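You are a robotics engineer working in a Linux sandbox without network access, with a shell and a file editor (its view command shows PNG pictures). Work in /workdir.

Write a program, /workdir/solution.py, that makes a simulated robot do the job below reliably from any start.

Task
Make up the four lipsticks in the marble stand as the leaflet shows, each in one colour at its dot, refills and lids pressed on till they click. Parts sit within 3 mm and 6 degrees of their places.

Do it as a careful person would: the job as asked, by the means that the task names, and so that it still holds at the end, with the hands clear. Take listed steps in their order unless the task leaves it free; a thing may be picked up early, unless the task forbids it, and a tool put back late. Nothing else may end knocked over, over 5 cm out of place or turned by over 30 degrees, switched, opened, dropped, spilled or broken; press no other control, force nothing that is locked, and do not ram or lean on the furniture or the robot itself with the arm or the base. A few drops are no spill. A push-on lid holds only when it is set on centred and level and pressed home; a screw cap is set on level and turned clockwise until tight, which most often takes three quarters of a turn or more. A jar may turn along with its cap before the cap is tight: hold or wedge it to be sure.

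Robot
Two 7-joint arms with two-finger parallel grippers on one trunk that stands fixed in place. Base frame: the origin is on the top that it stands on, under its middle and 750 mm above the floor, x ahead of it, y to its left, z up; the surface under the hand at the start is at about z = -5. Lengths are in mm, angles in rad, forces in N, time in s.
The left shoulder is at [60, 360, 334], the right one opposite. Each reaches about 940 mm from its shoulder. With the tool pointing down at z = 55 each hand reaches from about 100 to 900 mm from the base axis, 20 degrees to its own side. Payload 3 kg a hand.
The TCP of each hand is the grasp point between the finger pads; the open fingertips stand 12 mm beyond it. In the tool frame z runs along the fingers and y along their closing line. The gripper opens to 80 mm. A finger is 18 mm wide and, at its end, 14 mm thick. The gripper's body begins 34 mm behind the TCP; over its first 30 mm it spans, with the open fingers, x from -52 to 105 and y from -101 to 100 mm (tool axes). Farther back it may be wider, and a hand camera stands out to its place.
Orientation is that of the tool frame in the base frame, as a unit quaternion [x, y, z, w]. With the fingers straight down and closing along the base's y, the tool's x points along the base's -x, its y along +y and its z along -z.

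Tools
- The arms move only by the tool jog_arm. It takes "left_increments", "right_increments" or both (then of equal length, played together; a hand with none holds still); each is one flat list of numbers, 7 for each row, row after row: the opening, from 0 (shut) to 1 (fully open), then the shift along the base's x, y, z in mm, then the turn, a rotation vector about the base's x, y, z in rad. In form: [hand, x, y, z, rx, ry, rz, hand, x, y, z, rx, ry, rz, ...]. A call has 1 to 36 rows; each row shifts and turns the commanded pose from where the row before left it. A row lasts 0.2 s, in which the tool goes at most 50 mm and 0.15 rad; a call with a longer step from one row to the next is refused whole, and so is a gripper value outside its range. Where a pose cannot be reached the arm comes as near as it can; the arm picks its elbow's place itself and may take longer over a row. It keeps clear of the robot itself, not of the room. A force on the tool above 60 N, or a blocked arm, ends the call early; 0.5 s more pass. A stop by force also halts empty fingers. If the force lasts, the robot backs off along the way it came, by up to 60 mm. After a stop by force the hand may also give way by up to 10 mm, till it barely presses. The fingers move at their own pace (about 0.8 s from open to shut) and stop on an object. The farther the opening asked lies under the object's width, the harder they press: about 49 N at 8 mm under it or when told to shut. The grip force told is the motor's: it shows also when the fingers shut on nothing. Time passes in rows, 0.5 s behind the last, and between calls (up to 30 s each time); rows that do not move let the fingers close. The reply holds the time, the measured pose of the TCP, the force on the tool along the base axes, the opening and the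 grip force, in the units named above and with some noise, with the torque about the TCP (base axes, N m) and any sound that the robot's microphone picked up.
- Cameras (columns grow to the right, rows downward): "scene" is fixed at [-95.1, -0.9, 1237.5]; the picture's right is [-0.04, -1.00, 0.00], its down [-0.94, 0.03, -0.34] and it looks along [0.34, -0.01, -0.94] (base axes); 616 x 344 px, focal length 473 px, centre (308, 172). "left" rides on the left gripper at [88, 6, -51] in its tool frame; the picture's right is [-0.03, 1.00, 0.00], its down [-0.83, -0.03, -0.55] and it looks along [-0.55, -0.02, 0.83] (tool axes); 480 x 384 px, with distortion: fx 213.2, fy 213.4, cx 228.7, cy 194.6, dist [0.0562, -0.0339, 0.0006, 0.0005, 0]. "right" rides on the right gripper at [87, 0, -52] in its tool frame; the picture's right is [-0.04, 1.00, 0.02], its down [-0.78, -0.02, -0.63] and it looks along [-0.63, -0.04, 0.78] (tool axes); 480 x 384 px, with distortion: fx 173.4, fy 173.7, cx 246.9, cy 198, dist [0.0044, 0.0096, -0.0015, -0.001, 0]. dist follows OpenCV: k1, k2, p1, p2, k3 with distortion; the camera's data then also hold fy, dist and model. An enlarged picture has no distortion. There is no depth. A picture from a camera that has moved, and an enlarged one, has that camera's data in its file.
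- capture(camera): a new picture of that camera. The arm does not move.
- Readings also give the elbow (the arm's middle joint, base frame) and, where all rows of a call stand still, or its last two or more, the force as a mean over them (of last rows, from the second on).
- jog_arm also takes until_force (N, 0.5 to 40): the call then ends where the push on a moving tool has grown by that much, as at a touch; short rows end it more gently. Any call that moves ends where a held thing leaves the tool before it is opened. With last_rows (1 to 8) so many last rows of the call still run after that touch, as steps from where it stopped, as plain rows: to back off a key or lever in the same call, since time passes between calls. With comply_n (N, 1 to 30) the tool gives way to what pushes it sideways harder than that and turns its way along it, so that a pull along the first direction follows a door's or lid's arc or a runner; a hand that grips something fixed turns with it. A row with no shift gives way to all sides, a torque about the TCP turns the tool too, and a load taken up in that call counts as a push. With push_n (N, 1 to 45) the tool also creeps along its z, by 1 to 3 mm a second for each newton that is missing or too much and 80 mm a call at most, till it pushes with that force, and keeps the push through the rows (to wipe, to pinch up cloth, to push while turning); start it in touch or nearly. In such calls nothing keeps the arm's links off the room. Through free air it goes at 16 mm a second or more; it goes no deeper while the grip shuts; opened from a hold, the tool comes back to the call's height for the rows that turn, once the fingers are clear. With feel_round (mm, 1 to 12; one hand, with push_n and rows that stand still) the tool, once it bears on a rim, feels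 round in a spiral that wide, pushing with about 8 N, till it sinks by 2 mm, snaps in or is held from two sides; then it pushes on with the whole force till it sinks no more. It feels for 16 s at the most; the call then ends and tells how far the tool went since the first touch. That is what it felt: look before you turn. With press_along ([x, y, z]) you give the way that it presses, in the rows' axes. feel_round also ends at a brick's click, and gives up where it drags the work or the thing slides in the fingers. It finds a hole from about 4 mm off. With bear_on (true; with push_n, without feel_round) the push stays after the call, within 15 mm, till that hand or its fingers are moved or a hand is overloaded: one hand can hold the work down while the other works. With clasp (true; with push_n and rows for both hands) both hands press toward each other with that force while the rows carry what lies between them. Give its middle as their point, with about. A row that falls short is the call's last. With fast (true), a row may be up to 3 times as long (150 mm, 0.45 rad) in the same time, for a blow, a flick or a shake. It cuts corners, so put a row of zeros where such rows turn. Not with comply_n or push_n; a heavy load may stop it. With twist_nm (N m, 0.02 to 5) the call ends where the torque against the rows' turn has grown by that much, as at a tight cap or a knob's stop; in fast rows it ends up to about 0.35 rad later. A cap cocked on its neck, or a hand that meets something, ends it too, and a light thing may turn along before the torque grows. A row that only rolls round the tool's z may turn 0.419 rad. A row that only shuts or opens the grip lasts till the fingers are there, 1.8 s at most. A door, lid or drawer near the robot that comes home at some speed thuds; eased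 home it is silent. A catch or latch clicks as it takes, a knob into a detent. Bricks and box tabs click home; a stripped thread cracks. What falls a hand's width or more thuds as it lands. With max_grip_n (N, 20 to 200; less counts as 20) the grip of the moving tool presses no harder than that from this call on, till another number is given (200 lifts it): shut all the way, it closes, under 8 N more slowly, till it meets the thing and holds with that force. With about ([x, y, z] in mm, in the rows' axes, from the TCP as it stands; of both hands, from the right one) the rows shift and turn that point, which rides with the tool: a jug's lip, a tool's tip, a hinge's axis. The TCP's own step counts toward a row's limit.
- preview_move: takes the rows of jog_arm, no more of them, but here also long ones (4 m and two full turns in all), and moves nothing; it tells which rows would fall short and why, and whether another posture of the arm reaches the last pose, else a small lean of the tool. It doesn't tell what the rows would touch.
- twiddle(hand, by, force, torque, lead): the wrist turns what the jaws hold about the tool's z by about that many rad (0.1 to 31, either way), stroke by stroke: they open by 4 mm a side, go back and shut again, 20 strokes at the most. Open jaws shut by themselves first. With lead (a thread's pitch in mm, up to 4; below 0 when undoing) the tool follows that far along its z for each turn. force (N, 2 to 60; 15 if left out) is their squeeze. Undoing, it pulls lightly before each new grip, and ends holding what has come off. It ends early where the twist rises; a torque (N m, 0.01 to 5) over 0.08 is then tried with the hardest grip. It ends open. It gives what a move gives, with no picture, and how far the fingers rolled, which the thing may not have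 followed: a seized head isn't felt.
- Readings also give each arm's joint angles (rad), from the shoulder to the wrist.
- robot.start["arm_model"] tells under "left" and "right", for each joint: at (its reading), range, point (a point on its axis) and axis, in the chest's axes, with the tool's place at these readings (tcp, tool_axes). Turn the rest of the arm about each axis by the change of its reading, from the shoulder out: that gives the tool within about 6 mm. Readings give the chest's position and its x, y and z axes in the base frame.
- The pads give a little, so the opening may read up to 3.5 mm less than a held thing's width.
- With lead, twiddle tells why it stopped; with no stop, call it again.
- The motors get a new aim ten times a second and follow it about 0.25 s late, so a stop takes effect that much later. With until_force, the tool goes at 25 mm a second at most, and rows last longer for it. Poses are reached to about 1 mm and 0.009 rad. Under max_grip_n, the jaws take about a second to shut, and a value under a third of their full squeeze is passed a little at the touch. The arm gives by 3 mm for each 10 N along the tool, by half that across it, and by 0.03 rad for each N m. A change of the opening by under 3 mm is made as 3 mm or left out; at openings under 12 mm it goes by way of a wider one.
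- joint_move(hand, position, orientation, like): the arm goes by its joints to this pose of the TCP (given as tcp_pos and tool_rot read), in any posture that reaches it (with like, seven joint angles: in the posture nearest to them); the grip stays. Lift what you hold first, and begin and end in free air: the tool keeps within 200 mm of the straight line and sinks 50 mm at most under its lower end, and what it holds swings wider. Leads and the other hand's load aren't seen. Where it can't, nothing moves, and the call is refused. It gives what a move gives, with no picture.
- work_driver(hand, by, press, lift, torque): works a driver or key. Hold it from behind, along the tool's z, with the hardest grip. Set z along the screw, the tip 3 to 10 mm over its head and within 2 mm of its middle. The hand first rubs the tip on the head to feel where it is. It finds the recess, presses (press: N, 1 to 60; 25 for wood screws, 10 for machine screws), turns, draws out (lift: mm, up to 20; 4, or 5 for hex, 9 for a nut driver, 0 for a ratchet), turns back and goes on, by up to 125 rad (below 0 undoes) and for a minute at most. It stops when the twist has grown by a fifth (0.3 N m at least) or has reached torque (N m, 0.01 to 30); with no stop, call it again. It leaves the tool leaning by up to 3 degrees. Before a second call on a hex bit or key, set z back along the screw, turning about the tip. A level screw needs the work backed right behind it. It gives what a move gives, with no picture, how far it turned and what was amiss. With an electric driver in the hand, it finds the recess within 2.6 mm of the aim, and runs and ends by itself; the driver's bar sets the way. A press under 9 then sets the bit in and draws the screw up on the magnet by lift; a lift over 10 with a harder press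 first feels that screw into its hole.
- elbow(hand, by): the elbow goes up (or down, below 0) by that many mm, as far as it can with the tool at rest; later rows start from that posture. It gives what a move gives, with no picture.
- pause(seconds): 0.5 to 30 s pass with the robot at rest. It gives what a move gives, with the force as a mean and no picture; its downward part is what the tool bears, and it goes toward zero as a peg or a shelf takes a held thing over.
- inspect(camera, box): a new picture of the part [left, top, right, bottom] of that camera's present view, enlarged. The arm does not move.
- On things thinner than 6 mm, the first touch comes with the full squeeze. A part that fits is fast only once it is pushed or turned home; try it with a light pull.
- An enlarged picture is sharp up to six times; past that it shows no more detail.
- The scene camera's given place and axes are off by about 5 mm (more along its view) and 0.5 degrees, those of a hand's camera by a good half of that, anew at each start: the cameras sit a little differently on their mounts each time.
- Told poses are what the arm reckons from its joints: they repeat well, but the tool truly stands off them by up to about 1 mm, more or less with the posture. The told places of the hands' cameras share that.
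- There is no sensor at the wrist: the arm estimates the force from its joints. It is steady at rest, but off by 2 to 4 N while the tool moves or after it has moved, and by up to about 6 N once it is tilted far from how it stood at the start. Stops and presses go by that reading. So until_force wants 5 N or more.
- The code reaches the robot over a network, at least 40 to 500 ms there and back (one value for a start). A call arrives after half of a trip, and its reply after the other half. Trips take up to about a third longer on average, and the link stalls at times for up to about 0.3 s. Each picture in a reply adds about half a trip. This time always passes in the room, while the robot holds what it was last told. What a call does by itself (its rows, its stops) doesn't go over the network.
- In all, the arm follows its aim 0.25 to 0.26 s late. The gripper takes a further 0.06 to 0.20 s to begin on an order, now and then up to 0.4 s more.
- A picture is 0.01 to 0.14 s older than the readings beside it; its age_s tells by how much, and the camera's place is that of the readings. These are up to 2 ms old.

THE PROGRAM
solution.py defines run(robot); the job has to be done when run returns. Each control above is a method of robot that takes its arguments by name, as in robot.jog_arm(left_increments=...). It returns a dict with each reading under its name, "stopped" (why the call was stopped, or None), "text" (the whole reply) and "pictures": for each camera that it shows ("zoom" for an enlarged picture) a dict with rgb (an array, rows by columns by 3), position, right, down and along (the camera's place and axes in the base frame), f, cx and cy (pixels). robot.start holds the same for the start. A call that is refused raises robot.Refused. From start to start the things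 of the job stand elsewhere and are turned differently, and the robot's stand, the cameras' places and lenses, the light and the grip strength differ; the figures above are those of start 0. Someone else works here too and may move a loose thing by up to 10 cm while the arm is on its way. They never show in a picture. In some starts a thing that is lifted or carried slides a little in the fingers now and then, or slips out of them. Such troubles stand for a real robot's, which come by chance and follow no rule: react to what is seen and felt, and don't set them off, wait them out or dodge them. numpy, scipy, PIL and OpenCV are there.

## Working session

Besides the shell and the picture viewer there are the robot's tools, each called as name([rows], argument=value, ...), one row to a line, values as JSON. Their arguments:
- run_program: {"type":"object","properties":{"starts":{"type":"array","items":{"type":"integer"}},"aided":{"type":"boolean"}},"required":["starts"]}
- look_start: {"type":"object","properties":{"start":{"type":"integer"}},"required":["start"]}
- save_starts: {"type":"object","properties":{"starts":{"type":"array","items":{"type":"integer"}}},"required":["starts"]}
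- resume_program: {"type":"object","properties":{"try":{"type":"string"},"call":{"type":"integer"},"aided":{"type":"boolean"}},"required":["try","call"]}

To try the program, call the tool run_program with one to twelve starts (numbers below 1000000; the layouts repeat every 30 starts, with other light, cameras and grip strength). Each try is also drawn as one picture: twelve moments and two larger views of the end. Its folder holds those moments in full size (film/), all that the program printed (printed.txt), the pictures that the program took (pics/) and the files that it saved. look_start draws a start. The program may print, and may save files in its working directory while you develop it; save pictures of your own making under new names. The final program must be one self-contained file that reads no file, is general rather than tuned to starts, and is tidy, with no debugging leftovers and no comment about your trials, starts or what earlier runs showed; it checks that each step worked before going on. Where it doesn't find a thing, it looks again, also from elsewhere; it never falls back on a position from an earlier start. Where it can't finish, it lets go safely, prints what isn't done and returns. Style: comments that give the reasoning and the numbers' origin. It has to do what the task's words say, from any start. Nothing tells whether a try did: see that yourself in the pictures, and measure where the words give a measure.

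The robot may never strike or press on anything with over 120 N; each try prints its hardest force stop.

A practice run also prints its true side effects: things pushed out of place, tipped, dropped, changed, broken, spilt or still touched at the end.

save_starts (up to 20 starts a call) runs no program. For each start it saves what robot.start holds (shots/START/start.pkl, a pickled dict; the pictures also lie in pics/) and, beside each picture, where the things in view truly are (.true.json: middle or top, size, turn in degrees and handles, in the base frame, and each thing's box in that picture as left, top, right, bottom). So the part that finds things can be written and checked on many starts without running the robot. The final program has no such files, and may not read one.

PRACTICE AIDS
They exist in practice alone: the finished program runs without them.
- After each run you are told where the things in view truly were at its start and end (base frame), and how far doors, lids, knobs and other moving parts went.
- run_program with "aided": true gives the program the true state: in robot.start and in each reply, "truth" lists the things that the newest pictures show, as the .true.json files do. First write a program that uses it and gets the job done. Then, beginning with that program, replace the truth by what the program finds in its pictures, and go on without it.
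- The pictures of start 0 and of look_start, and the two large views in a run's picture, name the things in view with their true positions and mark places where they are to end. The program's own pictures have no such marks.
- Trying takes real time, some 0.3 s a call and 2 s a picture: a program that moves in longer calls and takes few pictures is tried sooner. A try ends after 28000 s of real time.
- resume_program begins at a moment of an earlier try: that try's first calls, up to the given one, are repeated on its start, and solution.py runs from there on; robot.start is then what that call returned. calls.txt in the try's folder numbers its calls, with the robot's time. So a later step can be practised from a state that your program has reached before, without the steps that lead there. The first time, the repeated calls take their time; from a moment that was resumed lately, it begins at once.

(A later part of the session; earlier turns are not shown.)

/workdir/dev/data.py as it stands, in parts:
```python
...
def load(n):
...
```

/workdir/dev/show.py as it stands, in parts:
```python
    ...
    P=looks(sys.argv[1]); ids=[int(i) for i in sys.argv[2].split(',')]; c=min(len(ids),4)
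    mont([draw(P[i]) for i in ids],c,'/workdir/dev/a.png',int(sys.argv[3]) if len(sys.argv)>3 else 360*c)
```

run_program(starts=[1208,2314,3427,4548,5662,6775,7887,8980,9054,10085])

```text
start 1208: the program ran to its end; ended at 1237 s after 595 calls; force stops 0; side effects: none; picture: runs/057_start1208/film.png
truly, at the start (base frame, mm): lipstick stand middle [333.0, -44.0, 9.0], turned -112.0 degrees; lipstick case middle [153.0, 57.0, 16.0], turned 137.0 degrees; lipstick case middle [241.0, 45.0, 16.0], turned -174.0 degrees; lipstick case middle [159.0, -156.0, 16.0], turned -145.0 degrees; lipstick case middle [239.0, 194.0, 16.0], turned 37.0 degrees; lipstick refill middle [457.0, 96.0, 6.0], turned 101.0 degrees; lipstick lid middle [441.0, 249.0, 9.0], turned 160.0 degrees; lipstick refill middle [370.0, -154.0, 6.0], turned 80.0 degrees; lipstick lid middle [218.0, -248.0, 9.0], turned 91.0 degrees; lipstick refill middle [492.0, 71.0, 6.0], turned 90.0 degrees; lipstick lid middle [265.0, -334.0, 9.0], turned -36.0 degrees; lipstick refill middle [415.0, -114.0, 33.0], turned -155.0 degrees; lipstick lid middle [310.0, -269.0, 9.0], turned 106.0 degrees; leaflet middle [573.0, -96.0, 137.0], turned -103.0 degrees; refill rack middle [419.0, -87.0, 7.0], turned -99.0 degrees
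truly, at the end (base frame, mm): lipstick stand middle [333.0, -44.0, 9.0], turned -112.0 degrees; lipstick case middle [371.0, 26.0, 24.0], turned -43.0 degrees; lipstick case middle [351.0, -23.0, 24.0], turned 125.0 degrees; lipstick case middle [331.0, -73.0, 24.0], turned -56.0 degrees; lipstick case middle [311.0, -121.0, 24.0], turned 24.0 degrees; lipstick refill middle [371.0, 26.0, 57.0], turned 82.0 degrees; lipstick lid middle [371.0, 26.0, 69.0], turned -149.0 degrees; lipstick lid middle [351.0, -23.0, 69.0], turned 160.0 degrees; lipstick refill middle [331.0, -73.0, 57.0], turned -98.0 degrees; lipstick lid middle [331.0, -73.0, 69.0], turned -174.0 degrees; lipstick refill middle [311.0, -121.0, 57.0], turned -110.0 degrees; lipstick lid middle [311.0, -121.0, 69.0], turned -179.0 degrees
Setback: the orange refill has slipped out of the left hand.
Setback: the pink refill has slipped out of the right hand.
All four lipsticks are made up.

start 2314: the program ran to its end; ended at 976 s after 638 calls; force stops 0; side effects: none; picture: runs/057_start2314/film.png
truly, at the start (base frame, mm): lipstick stand middle [327.0, 146.0, 9.0], turned -90.0 degrees; lipstick case middle [242.0, 31.0, 14.0], turned 60.0 degrees; lipstick case middle [362.0, 398.0, 14.0], turned 107.0 degrees; lipstick case middle [386.0, 320.0, 14.0], turned -70.0 degrees; lipstick case middle [309.0, 2.0, 14.0], turned 142.0 degrees; lipstick refill middle [422.0, 96.0, 31.0], turned -102.0 degrees; lipstick lid middle [367.0, -146.0, 8.0], turned -150.0 degrees; lipstick refill middle [452.0, -10.0, 5.0], turned -33.0 degrees; lipstick lid middle [425.0, -199.0, 8.0], turned -90.0 degrees; lipstick refill middle [455.0, 193.0, 5.0], turned -77.0 degrees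; lipstick lid middle [209.0, -57.0, 8.0], turned 53.0 degrees; lipstick refill middle [416.0, 145.0, 31.0], turned 170.0 degrees; lipstick lid middle [388.0, -78.0, 8.0], turned -82.0 degrees; leaflet middle [578.0, 136.0, 131.0], turned -80.0 degrees; refill rack middle [419.0, 121.0, 7.0], turned -83.0 degrees
truly, at the end (base frame, mm): lipstick stand middle [327.0, 146.0, 9.0], turned -90.0 degrees; lipstick case middle [336.0, 171.0, 22.0], turned -123.0 degrees; lipstick case middle [335.0, 121.0, 22.0], turned 80.0 degrees; lipstick case middle [335.0, 72.0, 22.0], turned 100.0 degrees; lipstick refill middle [336.0, 221.0, 53.0], turned -147.0 degrees; lipstick lid middle [336.0, 221.0, 65.0], turned -138.0 degrees; lipstick refill middle [336.0, 171.0, 53.0], turned -169.0 degrees; lipstick lid middle [336.0, 171.0, 65.0], turned -179.0 degrees; lipstick refill middle [335.0, 121.0, 53.0], turned 107.0 degrees; lipstick lid middle [335.0, 121.0, 65.0], turned 46.0 degrees; lipstick refill middle [335.0, 72.0, 53.0], turned 140.0 degrees; lipstick lid middle [335.0, 72.0, 65.0], turned 106.0 degrees
Setback: the orange case has slipped out of the right hand.
Setback: the red refill has slipped out of the right hand.
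Setback: the purple lid has slipped out of the right hand.
Setback: the red lid has slipped out of the left hand.
All four lipsticks are made up.

start 3427: the program ran to its end; ended at 1000 s after 544 calls; force stops 0; side effects: none; picture: runs/057_start3427/film.png
truly, at the start (base frame, mm): lipstick stand middle [319.0, -112.0, 5.0], turned -98.0 degrees; lipstick case middle [321.0, 114.0, 11.0], turned -149.0 degrees; lipstick case middle [214.0, 213.0, 11.0], turned 41.0 degrees; lipstick case middle [241.0, -38.0, 11.0], turned 139.0 degrees; lipstick case middle [194.0, -162.0, 11.0], turned 6.0 degrees; lipstick refill middle [425.0, -96.0, 27.0], turned -166.0 degrees; lipstick lid middle [271.0, -406.0, 4.0], turned 55.0 degrees; lipstick refill middle [398.0, -287.0, 2.0], turned 93.0 degrees; lipstick lid middle [316.0, -310.0, 4.0], turned -138.0 degrees; lipstick refill middle [392.0, -23.0, 2.0], turned -90.0 degrees; lipstick lid middle [364.0, -377.0, 4.0], turned -37.0 degrees; lipstick refill middle [384.0, -144.0, 2.0], turned -115.0 degrees; lipstick lid middle [362.0, -510.0, 4.0], turned 96.0 degrees; leaflet middle [565.0, -134.0, 134.0], turned -95.0 degrees; refill rack middle [423.0, -120.0, 3.0], turned -93.0 degrees
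truly, at the end (base frame, mm): lipstick stand middle [313.0, -168.0, 5.0], turned -98.0 degrees; lipstick case middle [331.0, -96.0, 18.0], turned -158.0 degrees; lipstick case middle [325.0, -145.0, 18.0], turned -7.0 degrees; lipstick case middle [318.0, -193.0, 18.0], turned -41.0 degrees; lipstick case middle [311.0, -242.0, 18.0], turned -161.0 degrees; lipstick refill middle [331.0, -96.0, 48.0], turned -136.0 degrees; lipstick lid middle [331.0, -96.0, 60.0], turned -160.0 degrees; lipstick refill middle [325.0, -145.0, 48.0], turned -147.0 degrees; lipstick lid middle [325.0, -145.0, 60.0], turned 180.0 degrees; lipstick refill middle [318.0, -193.0, 48.0], turned -162.0 degrees; lipstick lid middle [318.0, -193.0, 60.0], turned 74.0 degrees; lipstick refill middle [311.0, -242.0, 48.0], turned -72.0 degrees; lipstick lid middle [311.0, -242.0, 60.0], turned -115.0 degrees
All four lipsticks are made up.

start 4548: the program ran to its end; ended at 1384 s after 638 calls; force stops 0; side effects: none; picture: runs/057_start4548/film.png
truly, at the start (base frame, mm): lipstick stand middle [342.0, 16.0, 2.0], turned -96.0 degrees; lipstick case middle [328.0, 282.0, 8.0], turned 173.0 degrees; lipstick case middle [231.0, 161.0, 8.0], turned -28.0 degrees; lipstick case middle [330.0, 216.0, 8.0], turned -22.0 degrees; lipstick case middle [545.0, 341.0, 8.0], turned 91.0 degrees; lipstick refill middle [510.0, -27.0, -1.0], turned 155.0 degrees; lipstick lid middle [354.0, -313.0, 2.0], turned -159.0 degrees; lipstick refill middle [452.0, -173.0, -1.0], turned 52.0 degrees; lipstick lid middle [429.0, -229.0, 14.0], turned -53.0 degrees; lipstick refill middle [441.0, 154.0, -1.0], turned 40.0 degrees; lipstick lid middle [208.0, -129.0, 2.0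], turned 53.0 degrees; lipstick refill middle [434.0, -87.0, -1.0], turned 93.0 degrees; lipstick lid middle [282.0, -379.0, 2.0], turned -77.0 degrees; leaflet middle [624.0, -14.0, 124.0], turned -94.0 degrees; refill rack middle [478.0, -3.0, 1.0], turned 86.0 degrees
truly, at the end (base frame, mm): lipstick stand middle [344.0, 15.0, 2.0], turned -96.0 degrees; lipstick case middle [359.0, 86.0, 16.0], turned 24.0 degrees; lipstick case middle [354.0, 38.0, 16.0], turned 153.0 degrees; lipstick case middle [349.0, -10.0, 16.0], turned 156.0 degrees; lipstick case middle [345.0, -57.0, 16.0], turned -111.0 degrees; lipstick refill middle [359.0, 86.0, 45.0], turned 163.0 degrees; lipstick lid middle [359.0, 86.0, 56.0], turned 150.0 degrees; lipstick lid middle [354.0, 38.0, 56.0], turned 21.0 degrees; lipstick lid middle [349.0, -10.0, 56.0], turned 150.0 degrees; lipstick lid middle [345.0, -57.0, 56.0], turned -150.0 degrees
Setback: the purple case has slipped out of the left hand.
All four lipsticks are made up.

start 5662: the program ran to its end; ended at 929 s after 511 calls; force stops 0; side effects: none; picture: runs/057_start5662/film.png
truly, at the start (base frame, mm): lipstick stand middle [336.0, -99.0, 11.0], turned 108.0 degrees; lipstick case middle [240.0, 155.0, 18.0], turned 126.0 degrees; lipstick case middle [433.0, -282.0, 18.0], turned -115.0 degrees; lipstick case middle [327.0, 133.0, 18.0], turned 75.0 degrees; lipstick case middle [169.0, -188.0, 18.0], turned 29.0 degrees; lipstick refill middle [397.0, 88.0, 8.0], turned -102.0 degrees; lipstick lid middle [252.0, 232.0, 11.0], turned -38.0 degrees; lipstick refill middle [512.0, -96.0, 8.0], turned 7.0 degrees; lipstick lid middle [488.0, -242.0, 24.0], turned -90.0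 degrees; lipstick refill middle [390.0, 185.0, 8.0], turned -11.0 degrees; lipstick lid middle [75.0, 187.0, 11.0], turned 87.0 degrees; lipstick refill middle [407.0, -50.0, 8.0], turned -74.0 degrees; lipstick lid middle [253.0, -293.0, 11.0], turned 4.0 degrees; leaflet middle [597.0, 33.0, 138.0], turned -76.0 degrees; refill rack middle [455.0, -4.0, 9.0], turned -76.0 degrees
truly, at the end (base frame, mm): lipstick stand middle [336.0, -98.0, 11.0], turned 108.0 degrees; lipstick case middle [351.0, -176.0, 26.0], turned 78.0 degrees; lipstick case middle [336.0, -125.0, 26.0], turned 65.0 degrees; lipstick case middle [320.0, -76.0, 26.0], turned 61.0 degrees; lipstick case middle [304.0, -25.0, 26.0], turned 135.0 degrees; lipstick refill middle [351.0, -176.0, 58.0], turned -178.0 degrees; lipstick lid middle [351.0, -176.0, 71.0], turned -150.0 degrees; lipstick refill middle [336.0, -125.0, 58.0], turned -139.0 degrees; lipstick lid middle [336.0, -125.0, 71.0], turned 90.0 degrees; lipstick refill middle [320.0, -76.0, 58.0], turned -134.0 degrees; lipstick lid middle [320.0, -76.0, 71.0], turned -162.0 degrees; lipstick refill middle [304.0, -25.0, 58.0], turned -98.0 degrees; lipstick lid middle [304.0, -25.0, 71.0], turned -149.0 degrees
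All four lipsticks are made up.

start 6775: the program ran to its end; ended at 820 s after 446 calls; force stops 0; side effects: none; picture: runs/057_start6775/film.png
truly, at the start (base frame, mm): lipstick stand middle [352.0, 85.0, 8.0], turned 100.0 degrees; lipstick case middle [244.0, -102.0, 14.0], turned -22.0 degrees; lipstick case middle [272.0, 56.0, 14.0], turned 119.0 degrees; lipstick case middle [213.0, 238.0, 14.0], turned 177.0 degrees; lipstick case middle [278.0, -66.0, 14.0], turned 137.0 degrees; lipstick refill middle [492.0, 114.0, 32.0], turned 102.0 degrees; lipstick lid middle [433.0, -153.0, 7.0], turned 103.0 degrees; lipstick refill middle [490.0, -112.0, 4.0], turned -176.0 degrees; lipstick lid middle [379.0, 246.0, 7.0], turned -157.0 degrees; lipstick refill middle [445.0, 259.0, 4.0], turned 119.0 degrees; lipstick lid middle [336.0, -106.0, 7.0], turned 38.0 degrees; lipstick refill middle [489.0, 60.0, 32.0], turned -16.0 degrees; lipstick lid middle [305.0, -203.0, 7.0], turned -80.0 degrees; leaflet middle [644.0, 108.0, 126.0], turned -88.0 degrees; refill rack middle [491.0, 87.0, 6.0], turned -93.0 degrees
truly, at the end (base frame, mm): lipstick stand middle [352.0, 85.0, 8.0], turned 100.0 degrees; lipstick case middle [358.0, 5.0, 23.0], turned 38.0 degrees; lipstick case middle [349.0, 57.0, 23.0], turned 60.0 degrees; lipstick case middle [339.0, 110.0, 23.0], turned -178.0 degrees; lipstick case middle [330.0, 163.0, 23.0], turned 151.0 degrees; lipstick refill middle [358.0, 5.0, 55.0], turned -123.0 degrees; lipstick lid middle [358.0, 5.0, 68.0], turned 150.0 degrees; lipstick lid middle [349.0, 57.0, 68.0], turned 119.0 degrees; lipstick refill middle [339.0, 110.0, 55.0], turned 121.0 degrees; lipstick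 lid middle [339.0, 110.0, 68.0], turned 46.0 degrees; lipstick lid middle [330.0, 163.0, 68.0], turned 61.0 degrees
All four lipsticks are made up.

start 7887: the program ran to its end; ended at 1174 s after 491 calls; force stops 0; side effects: none; picture: runs/057_start7887/film.png
truly, at the start (base frame, mm): lipstick stand middle [308.0, 6.0, 11.0], turned -98.0 degrees; lipstick case middle [379.0, 156.0, 16.0], turned -54.0 degrees; lipstick case middle [287.0, 215.0, 16.0], turned 111.0 degrees; lipstick case middle [185.0, -38.0, 16.0], turned -7.0 degrees; lipstick case middle [124.0, -253.0, 16.0], turned -159.0 degrees; lipstick refill middle [395.0, -38.0, 32.0], turned -43.0 degrees; lipstick lid middle [343.0, -281.0, 10.0], turned -60.0 degrees; lipstick refill middle [429.0, -162.0, 7.0], turned -30.0 degrees; lipstick lid middle [252.0, -179.0, 10.0], turned -67.0 degrees; lipstick refill middle [449.0, 96.0, 7.0], turned 53.0 degrees; lipstick lid middle [310.0, -221.0, 10.0], turned -7.0 degrees; lipstick refill middle [400.0, 11.0, 32.0], turned 100.0 degrees; lipstick lid middle [397.0, 265.0, 10.0], turned -148.0 degrees; leaflet middle [572.0, -38.0, 137.0], turned -100.0 degrees; refill rack middle [398.0, -13.0, 9.0], turned -97.0 degrees
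truly, at the end (base frame, mm): lipstick stand middle [308.0, 5.0, 11.0], turned -98.0 degrees; lipstick case middle [325.0, 77.0, 24.0], turned -100.0 degrees; lipstick case middle [319.0, 29.0, 24.0], turned 51.0 degrees; lipstick case middle [312.0, -19.0, 24.0], turned 54.0 degrees; lipstick refill middle [325.0, 77.0, 54.0], turned -58.0 degrees; lipstick lid middle [325.0, 77.0, 65.0], turned 179.0 degrees; lipstick refill middle [319.0, 29.0, 54.0], turned 139.0 degrees; lipstick lid middle [319.0, 29.0, 65.0], turned 149.0 degrees; lipstick refill middle [312.0, -19.0, 54.0], turned 150.0 degrees; lipstick lid middle [312.0, -19.0, 65.0], turned -166.0 degrees; lipstick refill middle [306.0, -68.0, 54.0], turned 161.0 degrees; lipstick lid middle [306.0, -68.0, 65.0], turned 90.0 degrees
Setback: the left hand did not get hold of the purple case.
Setback: the left hand did not get hold of the purple case.
All four lipsticks are made up.

start 8980: the program ran to its end; ended at 692 s after 449 calls; force stops 0; side effects: none; picture: runs/057_start8980/film.png
truly, at the start (base frame, mm): lipstick stand middle [313.0, 63.0, 7.0], turned -108.0 degrees; lipstick case middle [255.0, 229.0, 12.0], turned -25.0 degrees; lipstick case middle [390.0, 421.0, 12.0], turned 120.0 degrees; lipstick case middle [208.0, 165.0, 12.0], turned 74.0 degrees; lipstick case middle [310.0, -159.0, 12.0], turned 13.0 degrees; lipstick refill middle [433.0, 125.0, 28.0], turned 85.0 degrees; lipstick lid middle [238.0, -169.0, 6.0], turned -162.0 degrees; lipstick refill middle [410.0, -113.0, 4.0], turned -25.0 degrees; lipstick lid middle [273.0, 306.0, 18.0], turned -77.0 degrees; lipstick refill middle [445.0, 172.0, 28.0], turned -8.0 degrees; lipstick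 lid middle [204.0, -60.0, 6.0], turned 81.0 degrees; lipstick refill middle [453.0, -43.0, 4.0], turned -137.0 degrees; lipstick lid middle [253.0, -267.0, 6.0], turned -104.0 degrees; leaflet middle [582.0, 77.0, 134.0], turned -94.0 degrees; refill rack middle [427.0, 102.0, 5.0], turned -105.0 degrees
truly, at the end (base frame, mm): lipstick stand middle [313.0, 63.0, 7.0], turned -109.0 degrees; lipstick case middle [343.0, 130.0, 20.0], turned -85.0 degrees; lipstick case middle [328.0, 84.0, 20.0], turned 61.0 degrees; lipstick case middle [312.0, 38.0, 20.0], turned -106.0 degrees; lipstick case middle [297.0, -8.0, 20.0], turned 72.0 degrees; lipstick refill middle [343.0, 130.0, 50.0], turned 145.0 degrees; lipstick lid middle [343.0, 130.0, 61.0], turned 46.0 degrees; lipstick refill middle [328.0, 84.0, 50.0], turned 98.0 degrees; lipstick lid middle [328.0, 84.0, 61.0], turned -153.0 degrees; lipstick refill middle [312.0, 38.0, 50.0], turned 22.0 degrees; lipstick lid middle [312.0, 38.0, 61.0], turned 31.0 degrees; lipstick refill middle [297.0, -8.0, 50.0], turned 85.0 degrees; lipstick lid middle [297.0, -8.0, 61.0], turned 105.0 degrees
Setback: the pink case is not where it was.
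All four lipsticks are made up.

start 9054: the program ran to its end; ended at 878 s after 526 calls; force stops 0; side effects: none; picture: runs/057_start9054/film.png
truly, at the start (base frame, mm): lipstick stand middle [269.0, -36.0, 10.0], turned 88.0 degrees; lipstick case middle [287.0, 317.0, 16.0], turned 80.0 degrees; lipstick case middle [360.0, 211.0, 16.0], turned -86.0 degrees; lipstick case middle [138.0, 89.0, 16.0], turned -58.0 degrees; lipstick case middle [131.0, 226.0, 16.0], turned 163.0 degrees; lipstick refill middle [413.0, 153.0, 7.0], turned -93.0 degrees; lipstick lid middle [281.0, -270.0, 9.0], turned -126.0 degrees; lipstick refill middle [366.0, -135.0, 7.0], turned 13.0 degrees; lipstick lid middle [285.0, -196.0, 9.0], turned -117.0 degrees; lipstick refill middle [362.0, 18.0, 33.0], turned 0.0 degrees; lipstick lid middle [174.0, -260.0, 9.0], turned 67.0 degrees; lipstick refill middle [345.0, 119.0, 33.0], turned 136.0 degrees; lipstick lid middle [86.0, -157.0, 9.0], turned 15.0 degrees; leaflet middle [522.0, 67.0, 123.0], turned -93.0 degrees; refill rack middle [358.0, 43.0, 8.0], turned -80.0 degrees
truly, at the end (base frame, mm): lipstick stand middle [268.0, -35.0, 10.0], turned 88.0 degrees; lipstick case middle [257.0, -110.0, 24.0], turned 48.0 degrees; lipstick case middle [259.0, -60.0, 24.0], turned -102.0 degrees; lipstick case middle [262.0, -9.0, 24.0], turned -88.0 degrees; lipstick case middle [263.0, 42.0, 24.0], turned 35.0 degrees; lipstick refill middle [257.0, -110.0, 55.0], turned -108.0 degrees; lipstick lid middle [257.0, -110.0, 67.0], turned 180.0 degrees; lipstick refill middle [259.0, -60.0, 55.0], turned -147.0 degrees; lipstick lid middle [259.0, -60.0, 67.0], turned -151.0 degrees;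 lipstick refill middle [262.0, -9.0, 55.0], turned 29.0 degrees; lipstick lid middle [262.0, -9.0, 67.0], turned -162.0 degrees; lipstick lid middle [263.0, 42.0, 67.0], turned 86.0 degrees
Setback: the purple case has slipped out of the right hand.
Setback: the purple lid is not where it was.
All four lipsticks are made up.

start 10085: the program ran to its end; ended at 1040 s after 519 calls; force stops 0; side effects: none; picture: runs/057_start10085/film.png
truly, at the start (base frame, mm): lipstick stand middle [372.0, -40.0, 9.0], turned -70.0 degrees; lipstick case middle [185.0, -69.0, 15.0], turned -152.0 degrees; lipstick case middle [287.0, 86.0, 15.0], turned 93.0 degrees; lipstick case middle [254.0, 315.0, 15.0], turned 63.0 degrees; lipstick case middle [366.0, -188.0, 15.0], turned -147.0 degrees; lipstick refill middle [480.0, -65.0, 31.0], turned 126.0 degrees; lipstick lid middle [142.0, -217.0, 9.0], turned 154.0 degrees; lipstick refill middle [503.0, -226.0, 6.0], turned 56.0 degrees; lipstick lid middle [451.0, -336.0, 9.0], turned 27.0 degrees; lipstick refill middle [405.0, 154.0, 6.0], turned -35.0 degrees; lipstick lid middle [336.0, -277.0, 9.0], turned -98.0 degrees; lipstick refill middle [478.0, -115.0, 31.0], turned -149.0 degrees; lipstick lid middle [284.0, -405.0, 9.0], turned 69.0 degrees; leaflet middle [623.0, -70.0, 128.0], turned -89.0 degrees; refill rack middle [479.0, -90.0, 7.0], turned -93.0 degrees
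truly, at the end (base frame, mm): lipstick stand middle [373.0, -40.0, 9.0], turned -70.0 degrees; lipstick case middle [354.0, 32.0, 23.0], turned -78.0 degrees; lipstick case middle [372.0, -13.0, 23.0], turned 34.0 degrees; lipstick case middle [407.0, -106.0, 23.0], turned 36.0 degrees; lipstick refill middle [354.0, 32.0, 53.0], turned 156.0 degrees; lipstick lid middle [354.0, 32.0, 65.0], turned 32.0 degrees; lipstick refill middle [372.0, -13.0, 53.0], turned 109.0 degrees; lipstick lid middle [372.0, -13.0, 65.0], turned -179.0 degrees; lipstick refill middle [390.0, -60.0, 53.0], turned -89.0 degrees; lipstick lid middle [390.0, -60.0, 65.0], turned 31.0 degrees; lipstick refill middle [407.0, -106.0, 53.0], turned -134.0 degrees; lipstick lid middle [407.0, -106.0, 65.0], turned 89.0 degrees
All four lipsticks are made up.
```

```bash
cd /workdir && md5sum solution.py && ls runs/057_start3427 runs/057_start3427/film; ls runs/057_start3427/pics | wc -l; ls runs/057_start3427/pics | head -8; head -42 runs/057_start3427/calls.txt | cut -c1-170
```

```text
e609552114673f460cee6e55c67ce90e  solution.py
runs/057_start3427:
calls.txt
film
film.png
pics
printed.txt
solution.py

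runs/057_start3427/film:
00_0s.png
01_35s.png
02_71s.png
03_105s.png
04_161s.png
05_226s.png
06_334s.png
07_462s.png
08_635s.png
09_743s.png
10_868s.png
11_1000s.png
184
000_left.json
000_left.png
000_right.json
000_right.png
000_scene.json
000_scene.png
001_left.json
001_left.png
1 0.2 s capture
2 0.6 s capture
3 1.0 s capture
4 2.5 s jog_arm
5 4.4 s jog_arm
6 6.3 s joint_move
7 8.1 s joint_move
8 10.1 s joint_move
9 10.3 s inspect
10 10.8 s inspect
11 11.2 s inspect
12 11.6 s inspect
13 12.0 s inspect
14 12.5 s inspect
15 12.9 s inspect
16 13.4 s inspect
17 13.8 s inspect
18 25.1 s joint_move
19 26.7 s joint_move
20 27.0 s inspect
21 30.0 s joint_move
22 30.4 s inspect
23 35.1 s joint_move
24 35.5 s inspect
25 37.7 s joint_move
26 40.4 s joint_move
27 42.2 s joint_move
28 44.1 s joint_move
29 44.4 s inspect
30 48.5 s joint_move
31 48.8 s inspect
32 54.4 s joint_move
33 54.7 s inspect
34 57.0 s jog_arm
35 58.4 s joint_move
36 59.8 s jog_arm
37 63.2 s jog_arm
38 64.8 s jog_arm
39 66.4 s jog_arm
40 69.0 s joint_move
41 71.1 s joint_move
42 71.4 s inspect
```

View /workdir/runs/057_start3427/film.png

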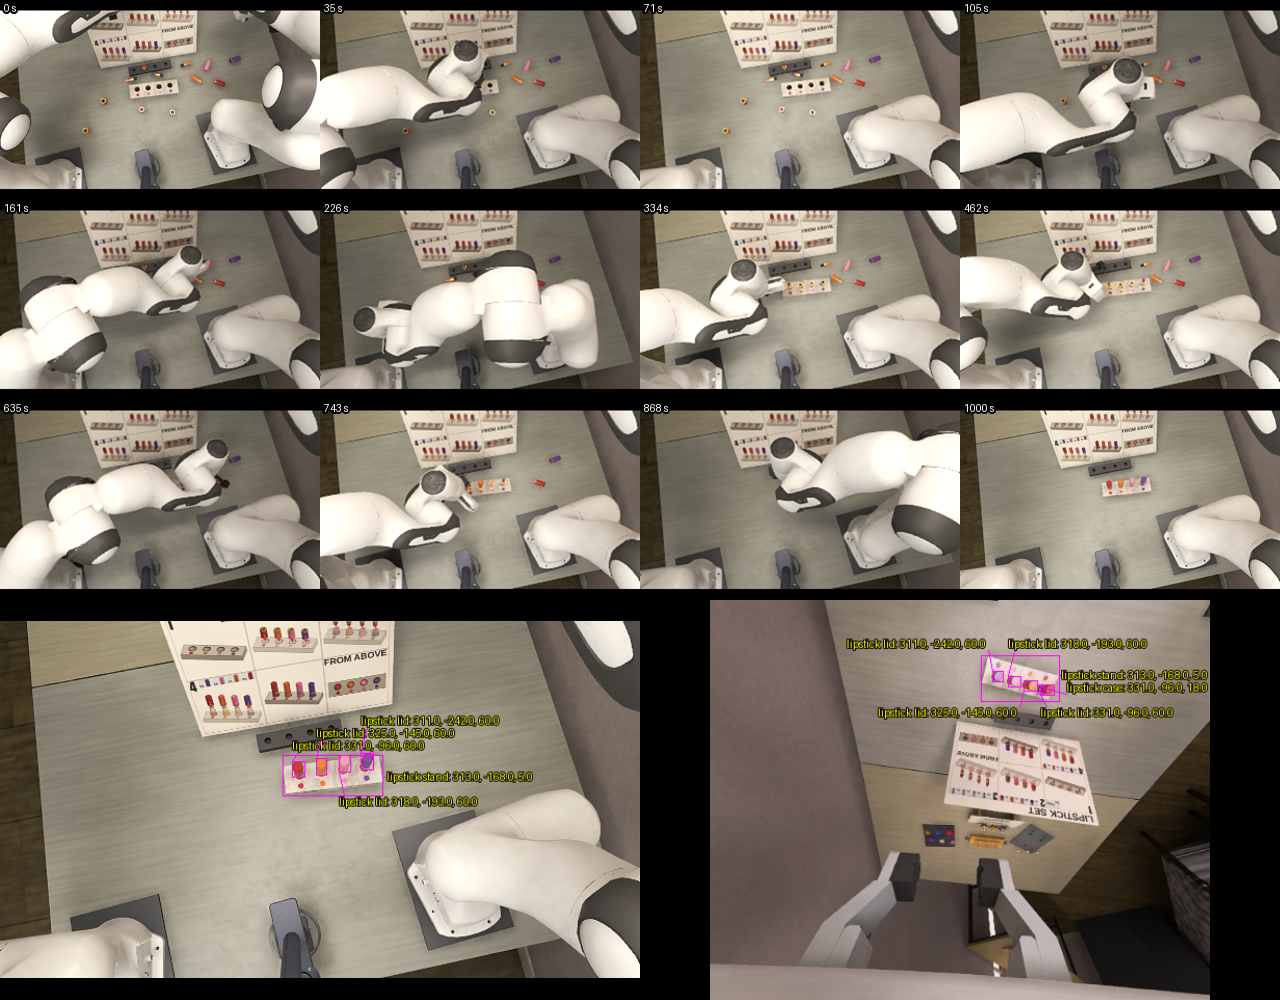

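```bash
cd /workdir && ls runs/057_start3427/pics | grep png | sed -n 1,24p | tr '\n' ' '; python3 - <<'E'
import cv2,glob,json,numpy as np
S=[1208,2314,3427,4548,5662,6775,7887,8980,9054,10085]
ims=[]
for s in S:
    f=sorted(glob.glob(f'runs/057_start{s}/pics/*zoom*.png'))[-1]
    im=cv2.resize(cv2.imread(f),(400,320)); cv2.putText(im,str(s),(5,25),0,.8,(0,255,255),2); ims.append(im)
ims+= [np.zeros_like(ims[0])]*2
cv2.imwrite('dev/a.png',np.vstack([np.hstack(ims[i:i+4]) for i in (0,4,8)]))
# end of each film, cropped round the stand
E={1208:(333,-44),2314:(327,146),3427:(313,-168),4548:(344,15),5662:(336,-98),6775:(352,85),7887:(308,5),8980:(313,63),9054:(268,-35),10085:(373,-40)}
def proj(j,p):
    d=np.array(p,float)-j['position']; z=d@j['along']; return int(j['cx']+j['f']*(d@j['right'])/z),int(j['cy']+j['f']*(d@j['down'])/z)
ims=[]
for s in S:
    j=json.load(open(f'runs/057_start{s}/pics/000_scene.json')); im=cv2.imread(sorted(glob.glob(f'runs/057_start{s}/film/*.png'))[-1])
    k=im.shape[1]/cv2.imread(f'runs/057_start{s}/pics/000_scene.png').shape[1]; u,v=proj(j,(*E[s],35))
    c=cv2.getRectSubPix(im,(int(140*k),int(112*k)),(u*k,v*k)); c=cv2.resize(c,(400,320),interpolation=cv2.INTER_CUBIC); cv2.putText(c,str(s),(5,25),0,.8,(0,255,255),2); ims.append(c)
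ims+= [np.zeros_like(ims[0])]*2
cv2.imwrite('dev/c.png',np.vstack([np.hstack(ims[i:i+4]) for i in (0,4,8)]))
ims=[]
for f in sorted(glob.glob('runs/057_start3427/pics/*zoom*.png'))[9:15]:
    j=json.load(open(f[:-3]+'json')); im=cv2.imread(f)
    cv2.drawMarker(im,proj(j,(319,-112,16)),(255,0,0),0,24,3); cv2.drawMarker(im,proj(j,(313,-168,16)),(0,200,0),0,24,3)
    im=cv2.resize(im,(400,320)); cv2.putText(im,f.split('/')[-1],(5,25),0,.7,(0,255,255),2); ims.append(im)
cv2.imwrite('dev/b.png',np.vstack([np.hstack(ims[:3]),np.hstack(ims[3:])]))
E
```

```text
000_left.png 000_right.png 000_scene.png 001_left.png 002_right.png 003_scene.png 010_zoom.png 011_zoom.png 012_zoom.png 013_zoom.png 015_zoom.png 016_zoom.png 017_zoom.png 018_zoom.png 019_zoom.png 023_zoom.png 025_zoom.png 028_zoom.png 035_zoom.png 038_zoom.png 041_zoom.png 053_zoom.png 056_zoom.png 061_zoom.png 
```

View /workdir/dev/a.png

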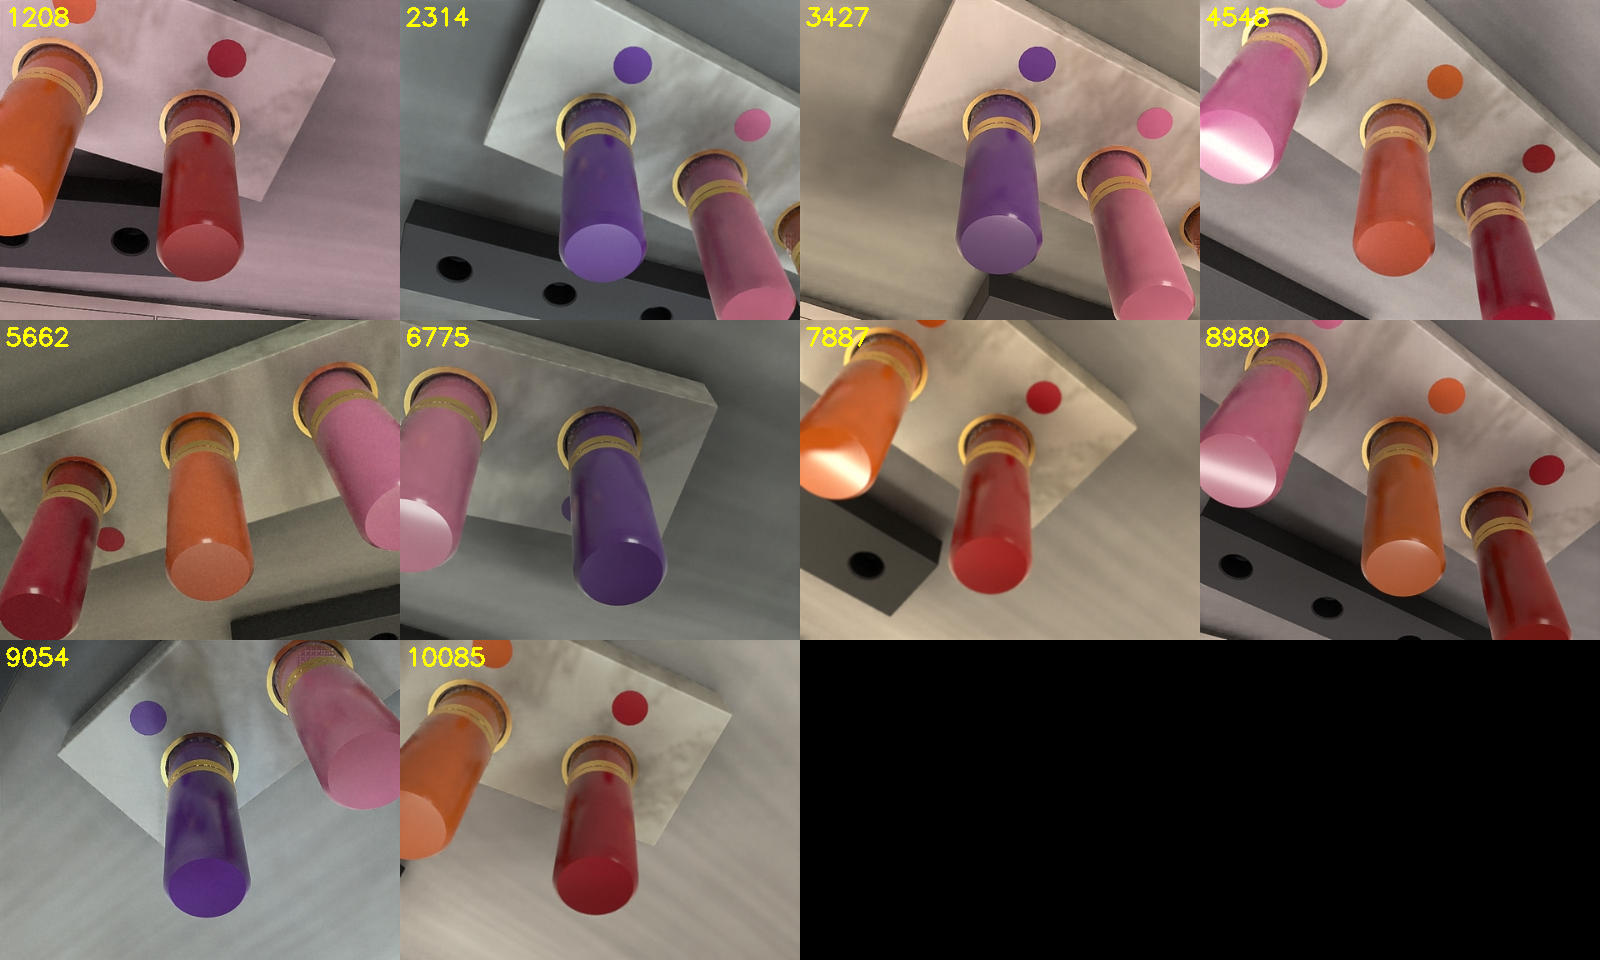

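View /workdir/dev/c.png

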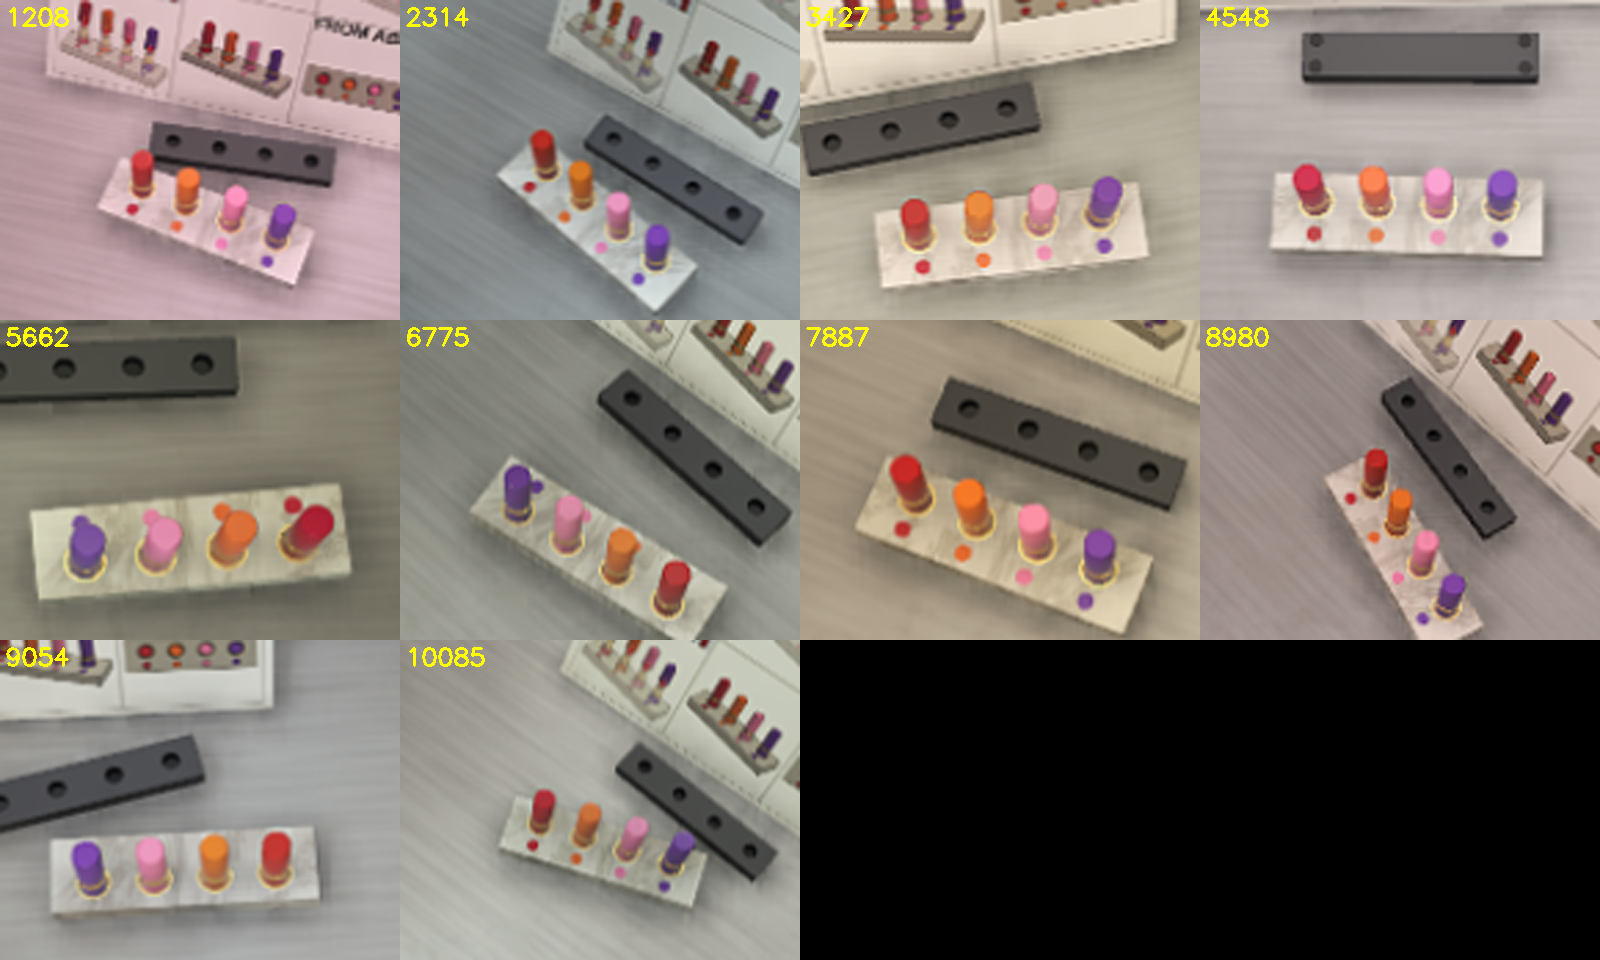

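View /workdir/dev/b.png

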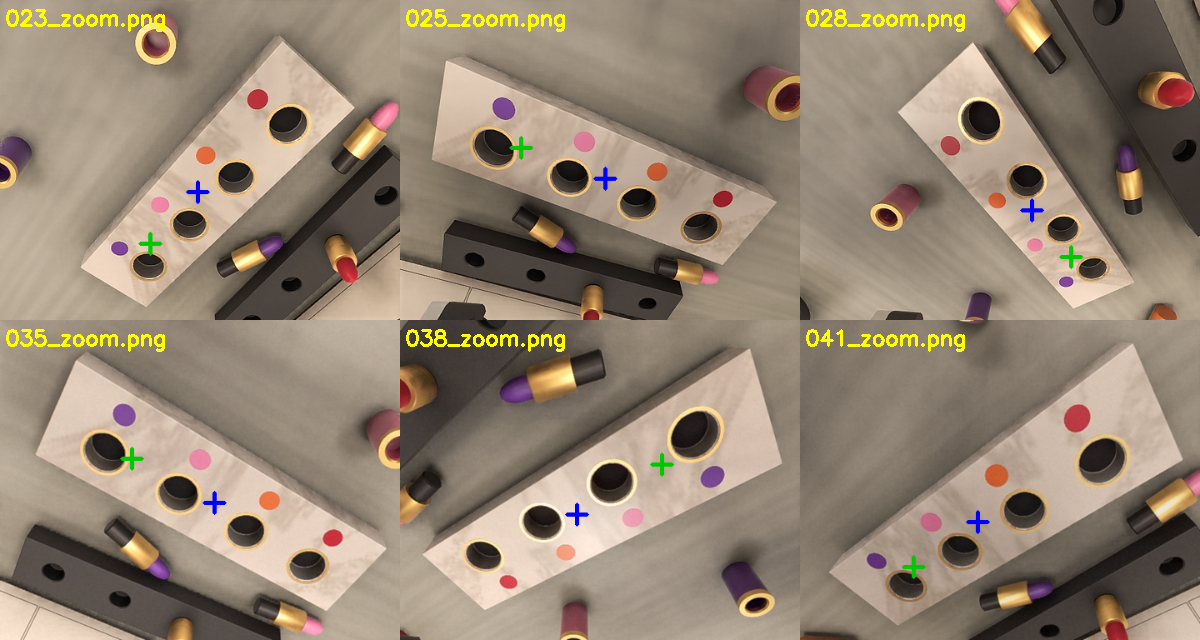

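```bash
cd /workdir && python3 - <<'E'
import cv2,glob,json,numpy as np
L={1208:[(371,26),(351,-23),(331,-73),(311,-121)],2314:[(336,221),(336,171),(335,121),(335,72)],3427:[(331,-96),(325,-145),(318,-193),(311,-242)],4548:[(359,86),(354,38),(349,-10),(345,-57)],5662:[(351,-176),(336,-125),(320,-76),(304,-25)],6775:[(358,5),(349,57),(339,110),(330,163)],7887:[(325,77),(319,29),(312,-19),(306,-68)],8980:[(343,130),(328,84),(312,38),(297,-8)],9054:[(257,-110),(259,-60),(262,-9),(263,42)],10085:[(354,32),(372,-13),(390,-60),(407,-106)]}
ims=[]
for s,seats in L.items():
    per=[[] for _ in seats]
    for f in sorted(glob.glob(f'runs/057_start{s}/pics/*zoom*.png'),key=lambda f:int(f.split('/')[-1].split('_')[0])):
        j=json.load(open(f[:-3]+'json'))
        if j['position'][2]>330: continue
        h,w=cv2.imread(f).shape[:2]
        ray=np.array(j['along'])+np.array(j['right'])*(w/2-j['cx'])/j['f']+np.array(j['down'])*(h/2-j['cy'])/j['f']; ray/=np.linalg.norm(ray)
        d=[min(np.linalg.norm(np.cross(np.array([*p,z])-j['position'],ray)) for z in (30,45,60,75,90)) for p in seats]
        if min(d)<18: per[int(np.argmin(d))].append(f)
    for fs in per:
        im=cv2.resize(cv2.imread(fs[-4]),(200,160)); cv2.putText(im,str(s),(3,14),0,.45,(0,255,255),1); ims.append(im)
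top=np.vstack([np.hstack(ims[i:i+8]) for i in range(0,40,8)])
fr=sorted(glob.glob('runs/057_start4548/film/*.png'))
bot=np.hstack([cv2.resize(cv2.imread(f),(800,447)) for f in (fr[0],fr[2])])
cv2.imwrite('dev/a.png',np.vstack([top,bot]))
E
cat > solution.py <<'E'
def run(robot):
    print(robot.start["right_tcp_pos"], robot.start["right_force"])
    reply = robot.capture(camera="right")
    print([t for t in reply["truth"] if "stand" in str(t)])
E
```

```text
(no output)
```

resume_program(try="057_start3427", call=36, aided=true)

```text
start 3427: the program ran to its end; ended at 60 s after 1 calls; force stops 0; side effects: none; picture: runs/058_start3427/film.png
truly, at the start (base frame, mm): lipstick stand middle [319.0, -112.0, 5.0], turned -98.0 degrees; lipstick case middle [321.0, 114.0, 11.0], turned -149.0 degrees; lipstick case middle [214.0, 213.0, 11.0], turned 41.0 degrees; lipstick case middle [241.0, -38.0, 11.0], turned 139.0 degrees; lipstick case middle [194.0, -162.0, 11.0], turned 6.0 degrees; lipstick refill middle [425.0, -96.0, 27.0], turned -166.0 degrees; lipstick lid middle [271.0, -406.0, 4.0], turned 55.0 degrees; lipstick refill middle [398.0, -287.0, 2.0], turned 93.0 degrees; lipstick lid middle [316.0, -310.0, 4.0], turned -138.0 degrees; lipstick refill middle [392.0, -23.0, 2.0], turned -90.0 degrees; lipstick lid middle [364.0, -377.0, 4.0], turned -37.0 degrees; lipstick refill middle [384.0, -144.0, 2.0], turned -115.0 degrees; lipstick lid middle [362.0, -510.0, 4.0], turned 96.0 degrees; leaflet middle [565.0, -134.0, 134.0], turned -95.0 degrees; refill rack middle [423.0, -120.0, 3.0], turned -93.0 degrees
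truly, at the end (base frame, mm): lipstick stand middle [313.0, -166.0, 5.0], turned -98.0 degrees; lipstick case middle [321.0, 114.0, 11.0], turned -149.0 degrees; lipstick case middle [214.0, 213.0, 11.0], turned 41.0 degrees; lipstick case middle [241.0, -38.0, 11.0], turned 139.0 degrees; lipstick case middle [194.0, -162.0, 11.0], turned 6.0 degrees; lipstick refill middle [425.0, -96.0, 27.0], turned -166.0 degrees; lipstick lid middle [271.0, -406.0, 4.0], turned 55.0 degrees; lipstick refill middle [398.0, -287.0, 2.0], turned 93.0 degrees; lipstick lid middle [316.0, -310.0, 4.0], turned -138.0 degrees; lipstick refill middle [392.0, -23.0, 2.0], turned -90.0 degrees; lipstick lid middle [364.0, -377.0, 4.0], turned -37.0 degrees; lipstick refill middle [384.0, -144.0, 2.0], turned -115.0 degrees; lipstick lid middle [362.0, -510.0, 4.0], turned 96.0 degrees; refill rack middle [423.0, -120.0, 3.0], turned -93.0 degrees; leaflet middle [565.0, -134.0, 134.0], turned -95.0 degrees
[312.7, -108.0, 51.0] [-2.4, 0.9, 1.5]
[{'name': 'lipstick stand', 'centre': [313.0, -166.0, 5.0], 'size': [215.0, 63.0, 24.0], 'yaw': -98.0, 'tilt': 0, 'foot_top_z': [-7.0, 16.0]}]
```

```bash
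cd /workdir && cp dev/good_057.py solution.py && md5sum solution.py && cmp solution.py runs/057_start1208/solution.py && echo identical
```

```text
e609552114673f460cee6e55c67ce90e  solution.py
identical
```

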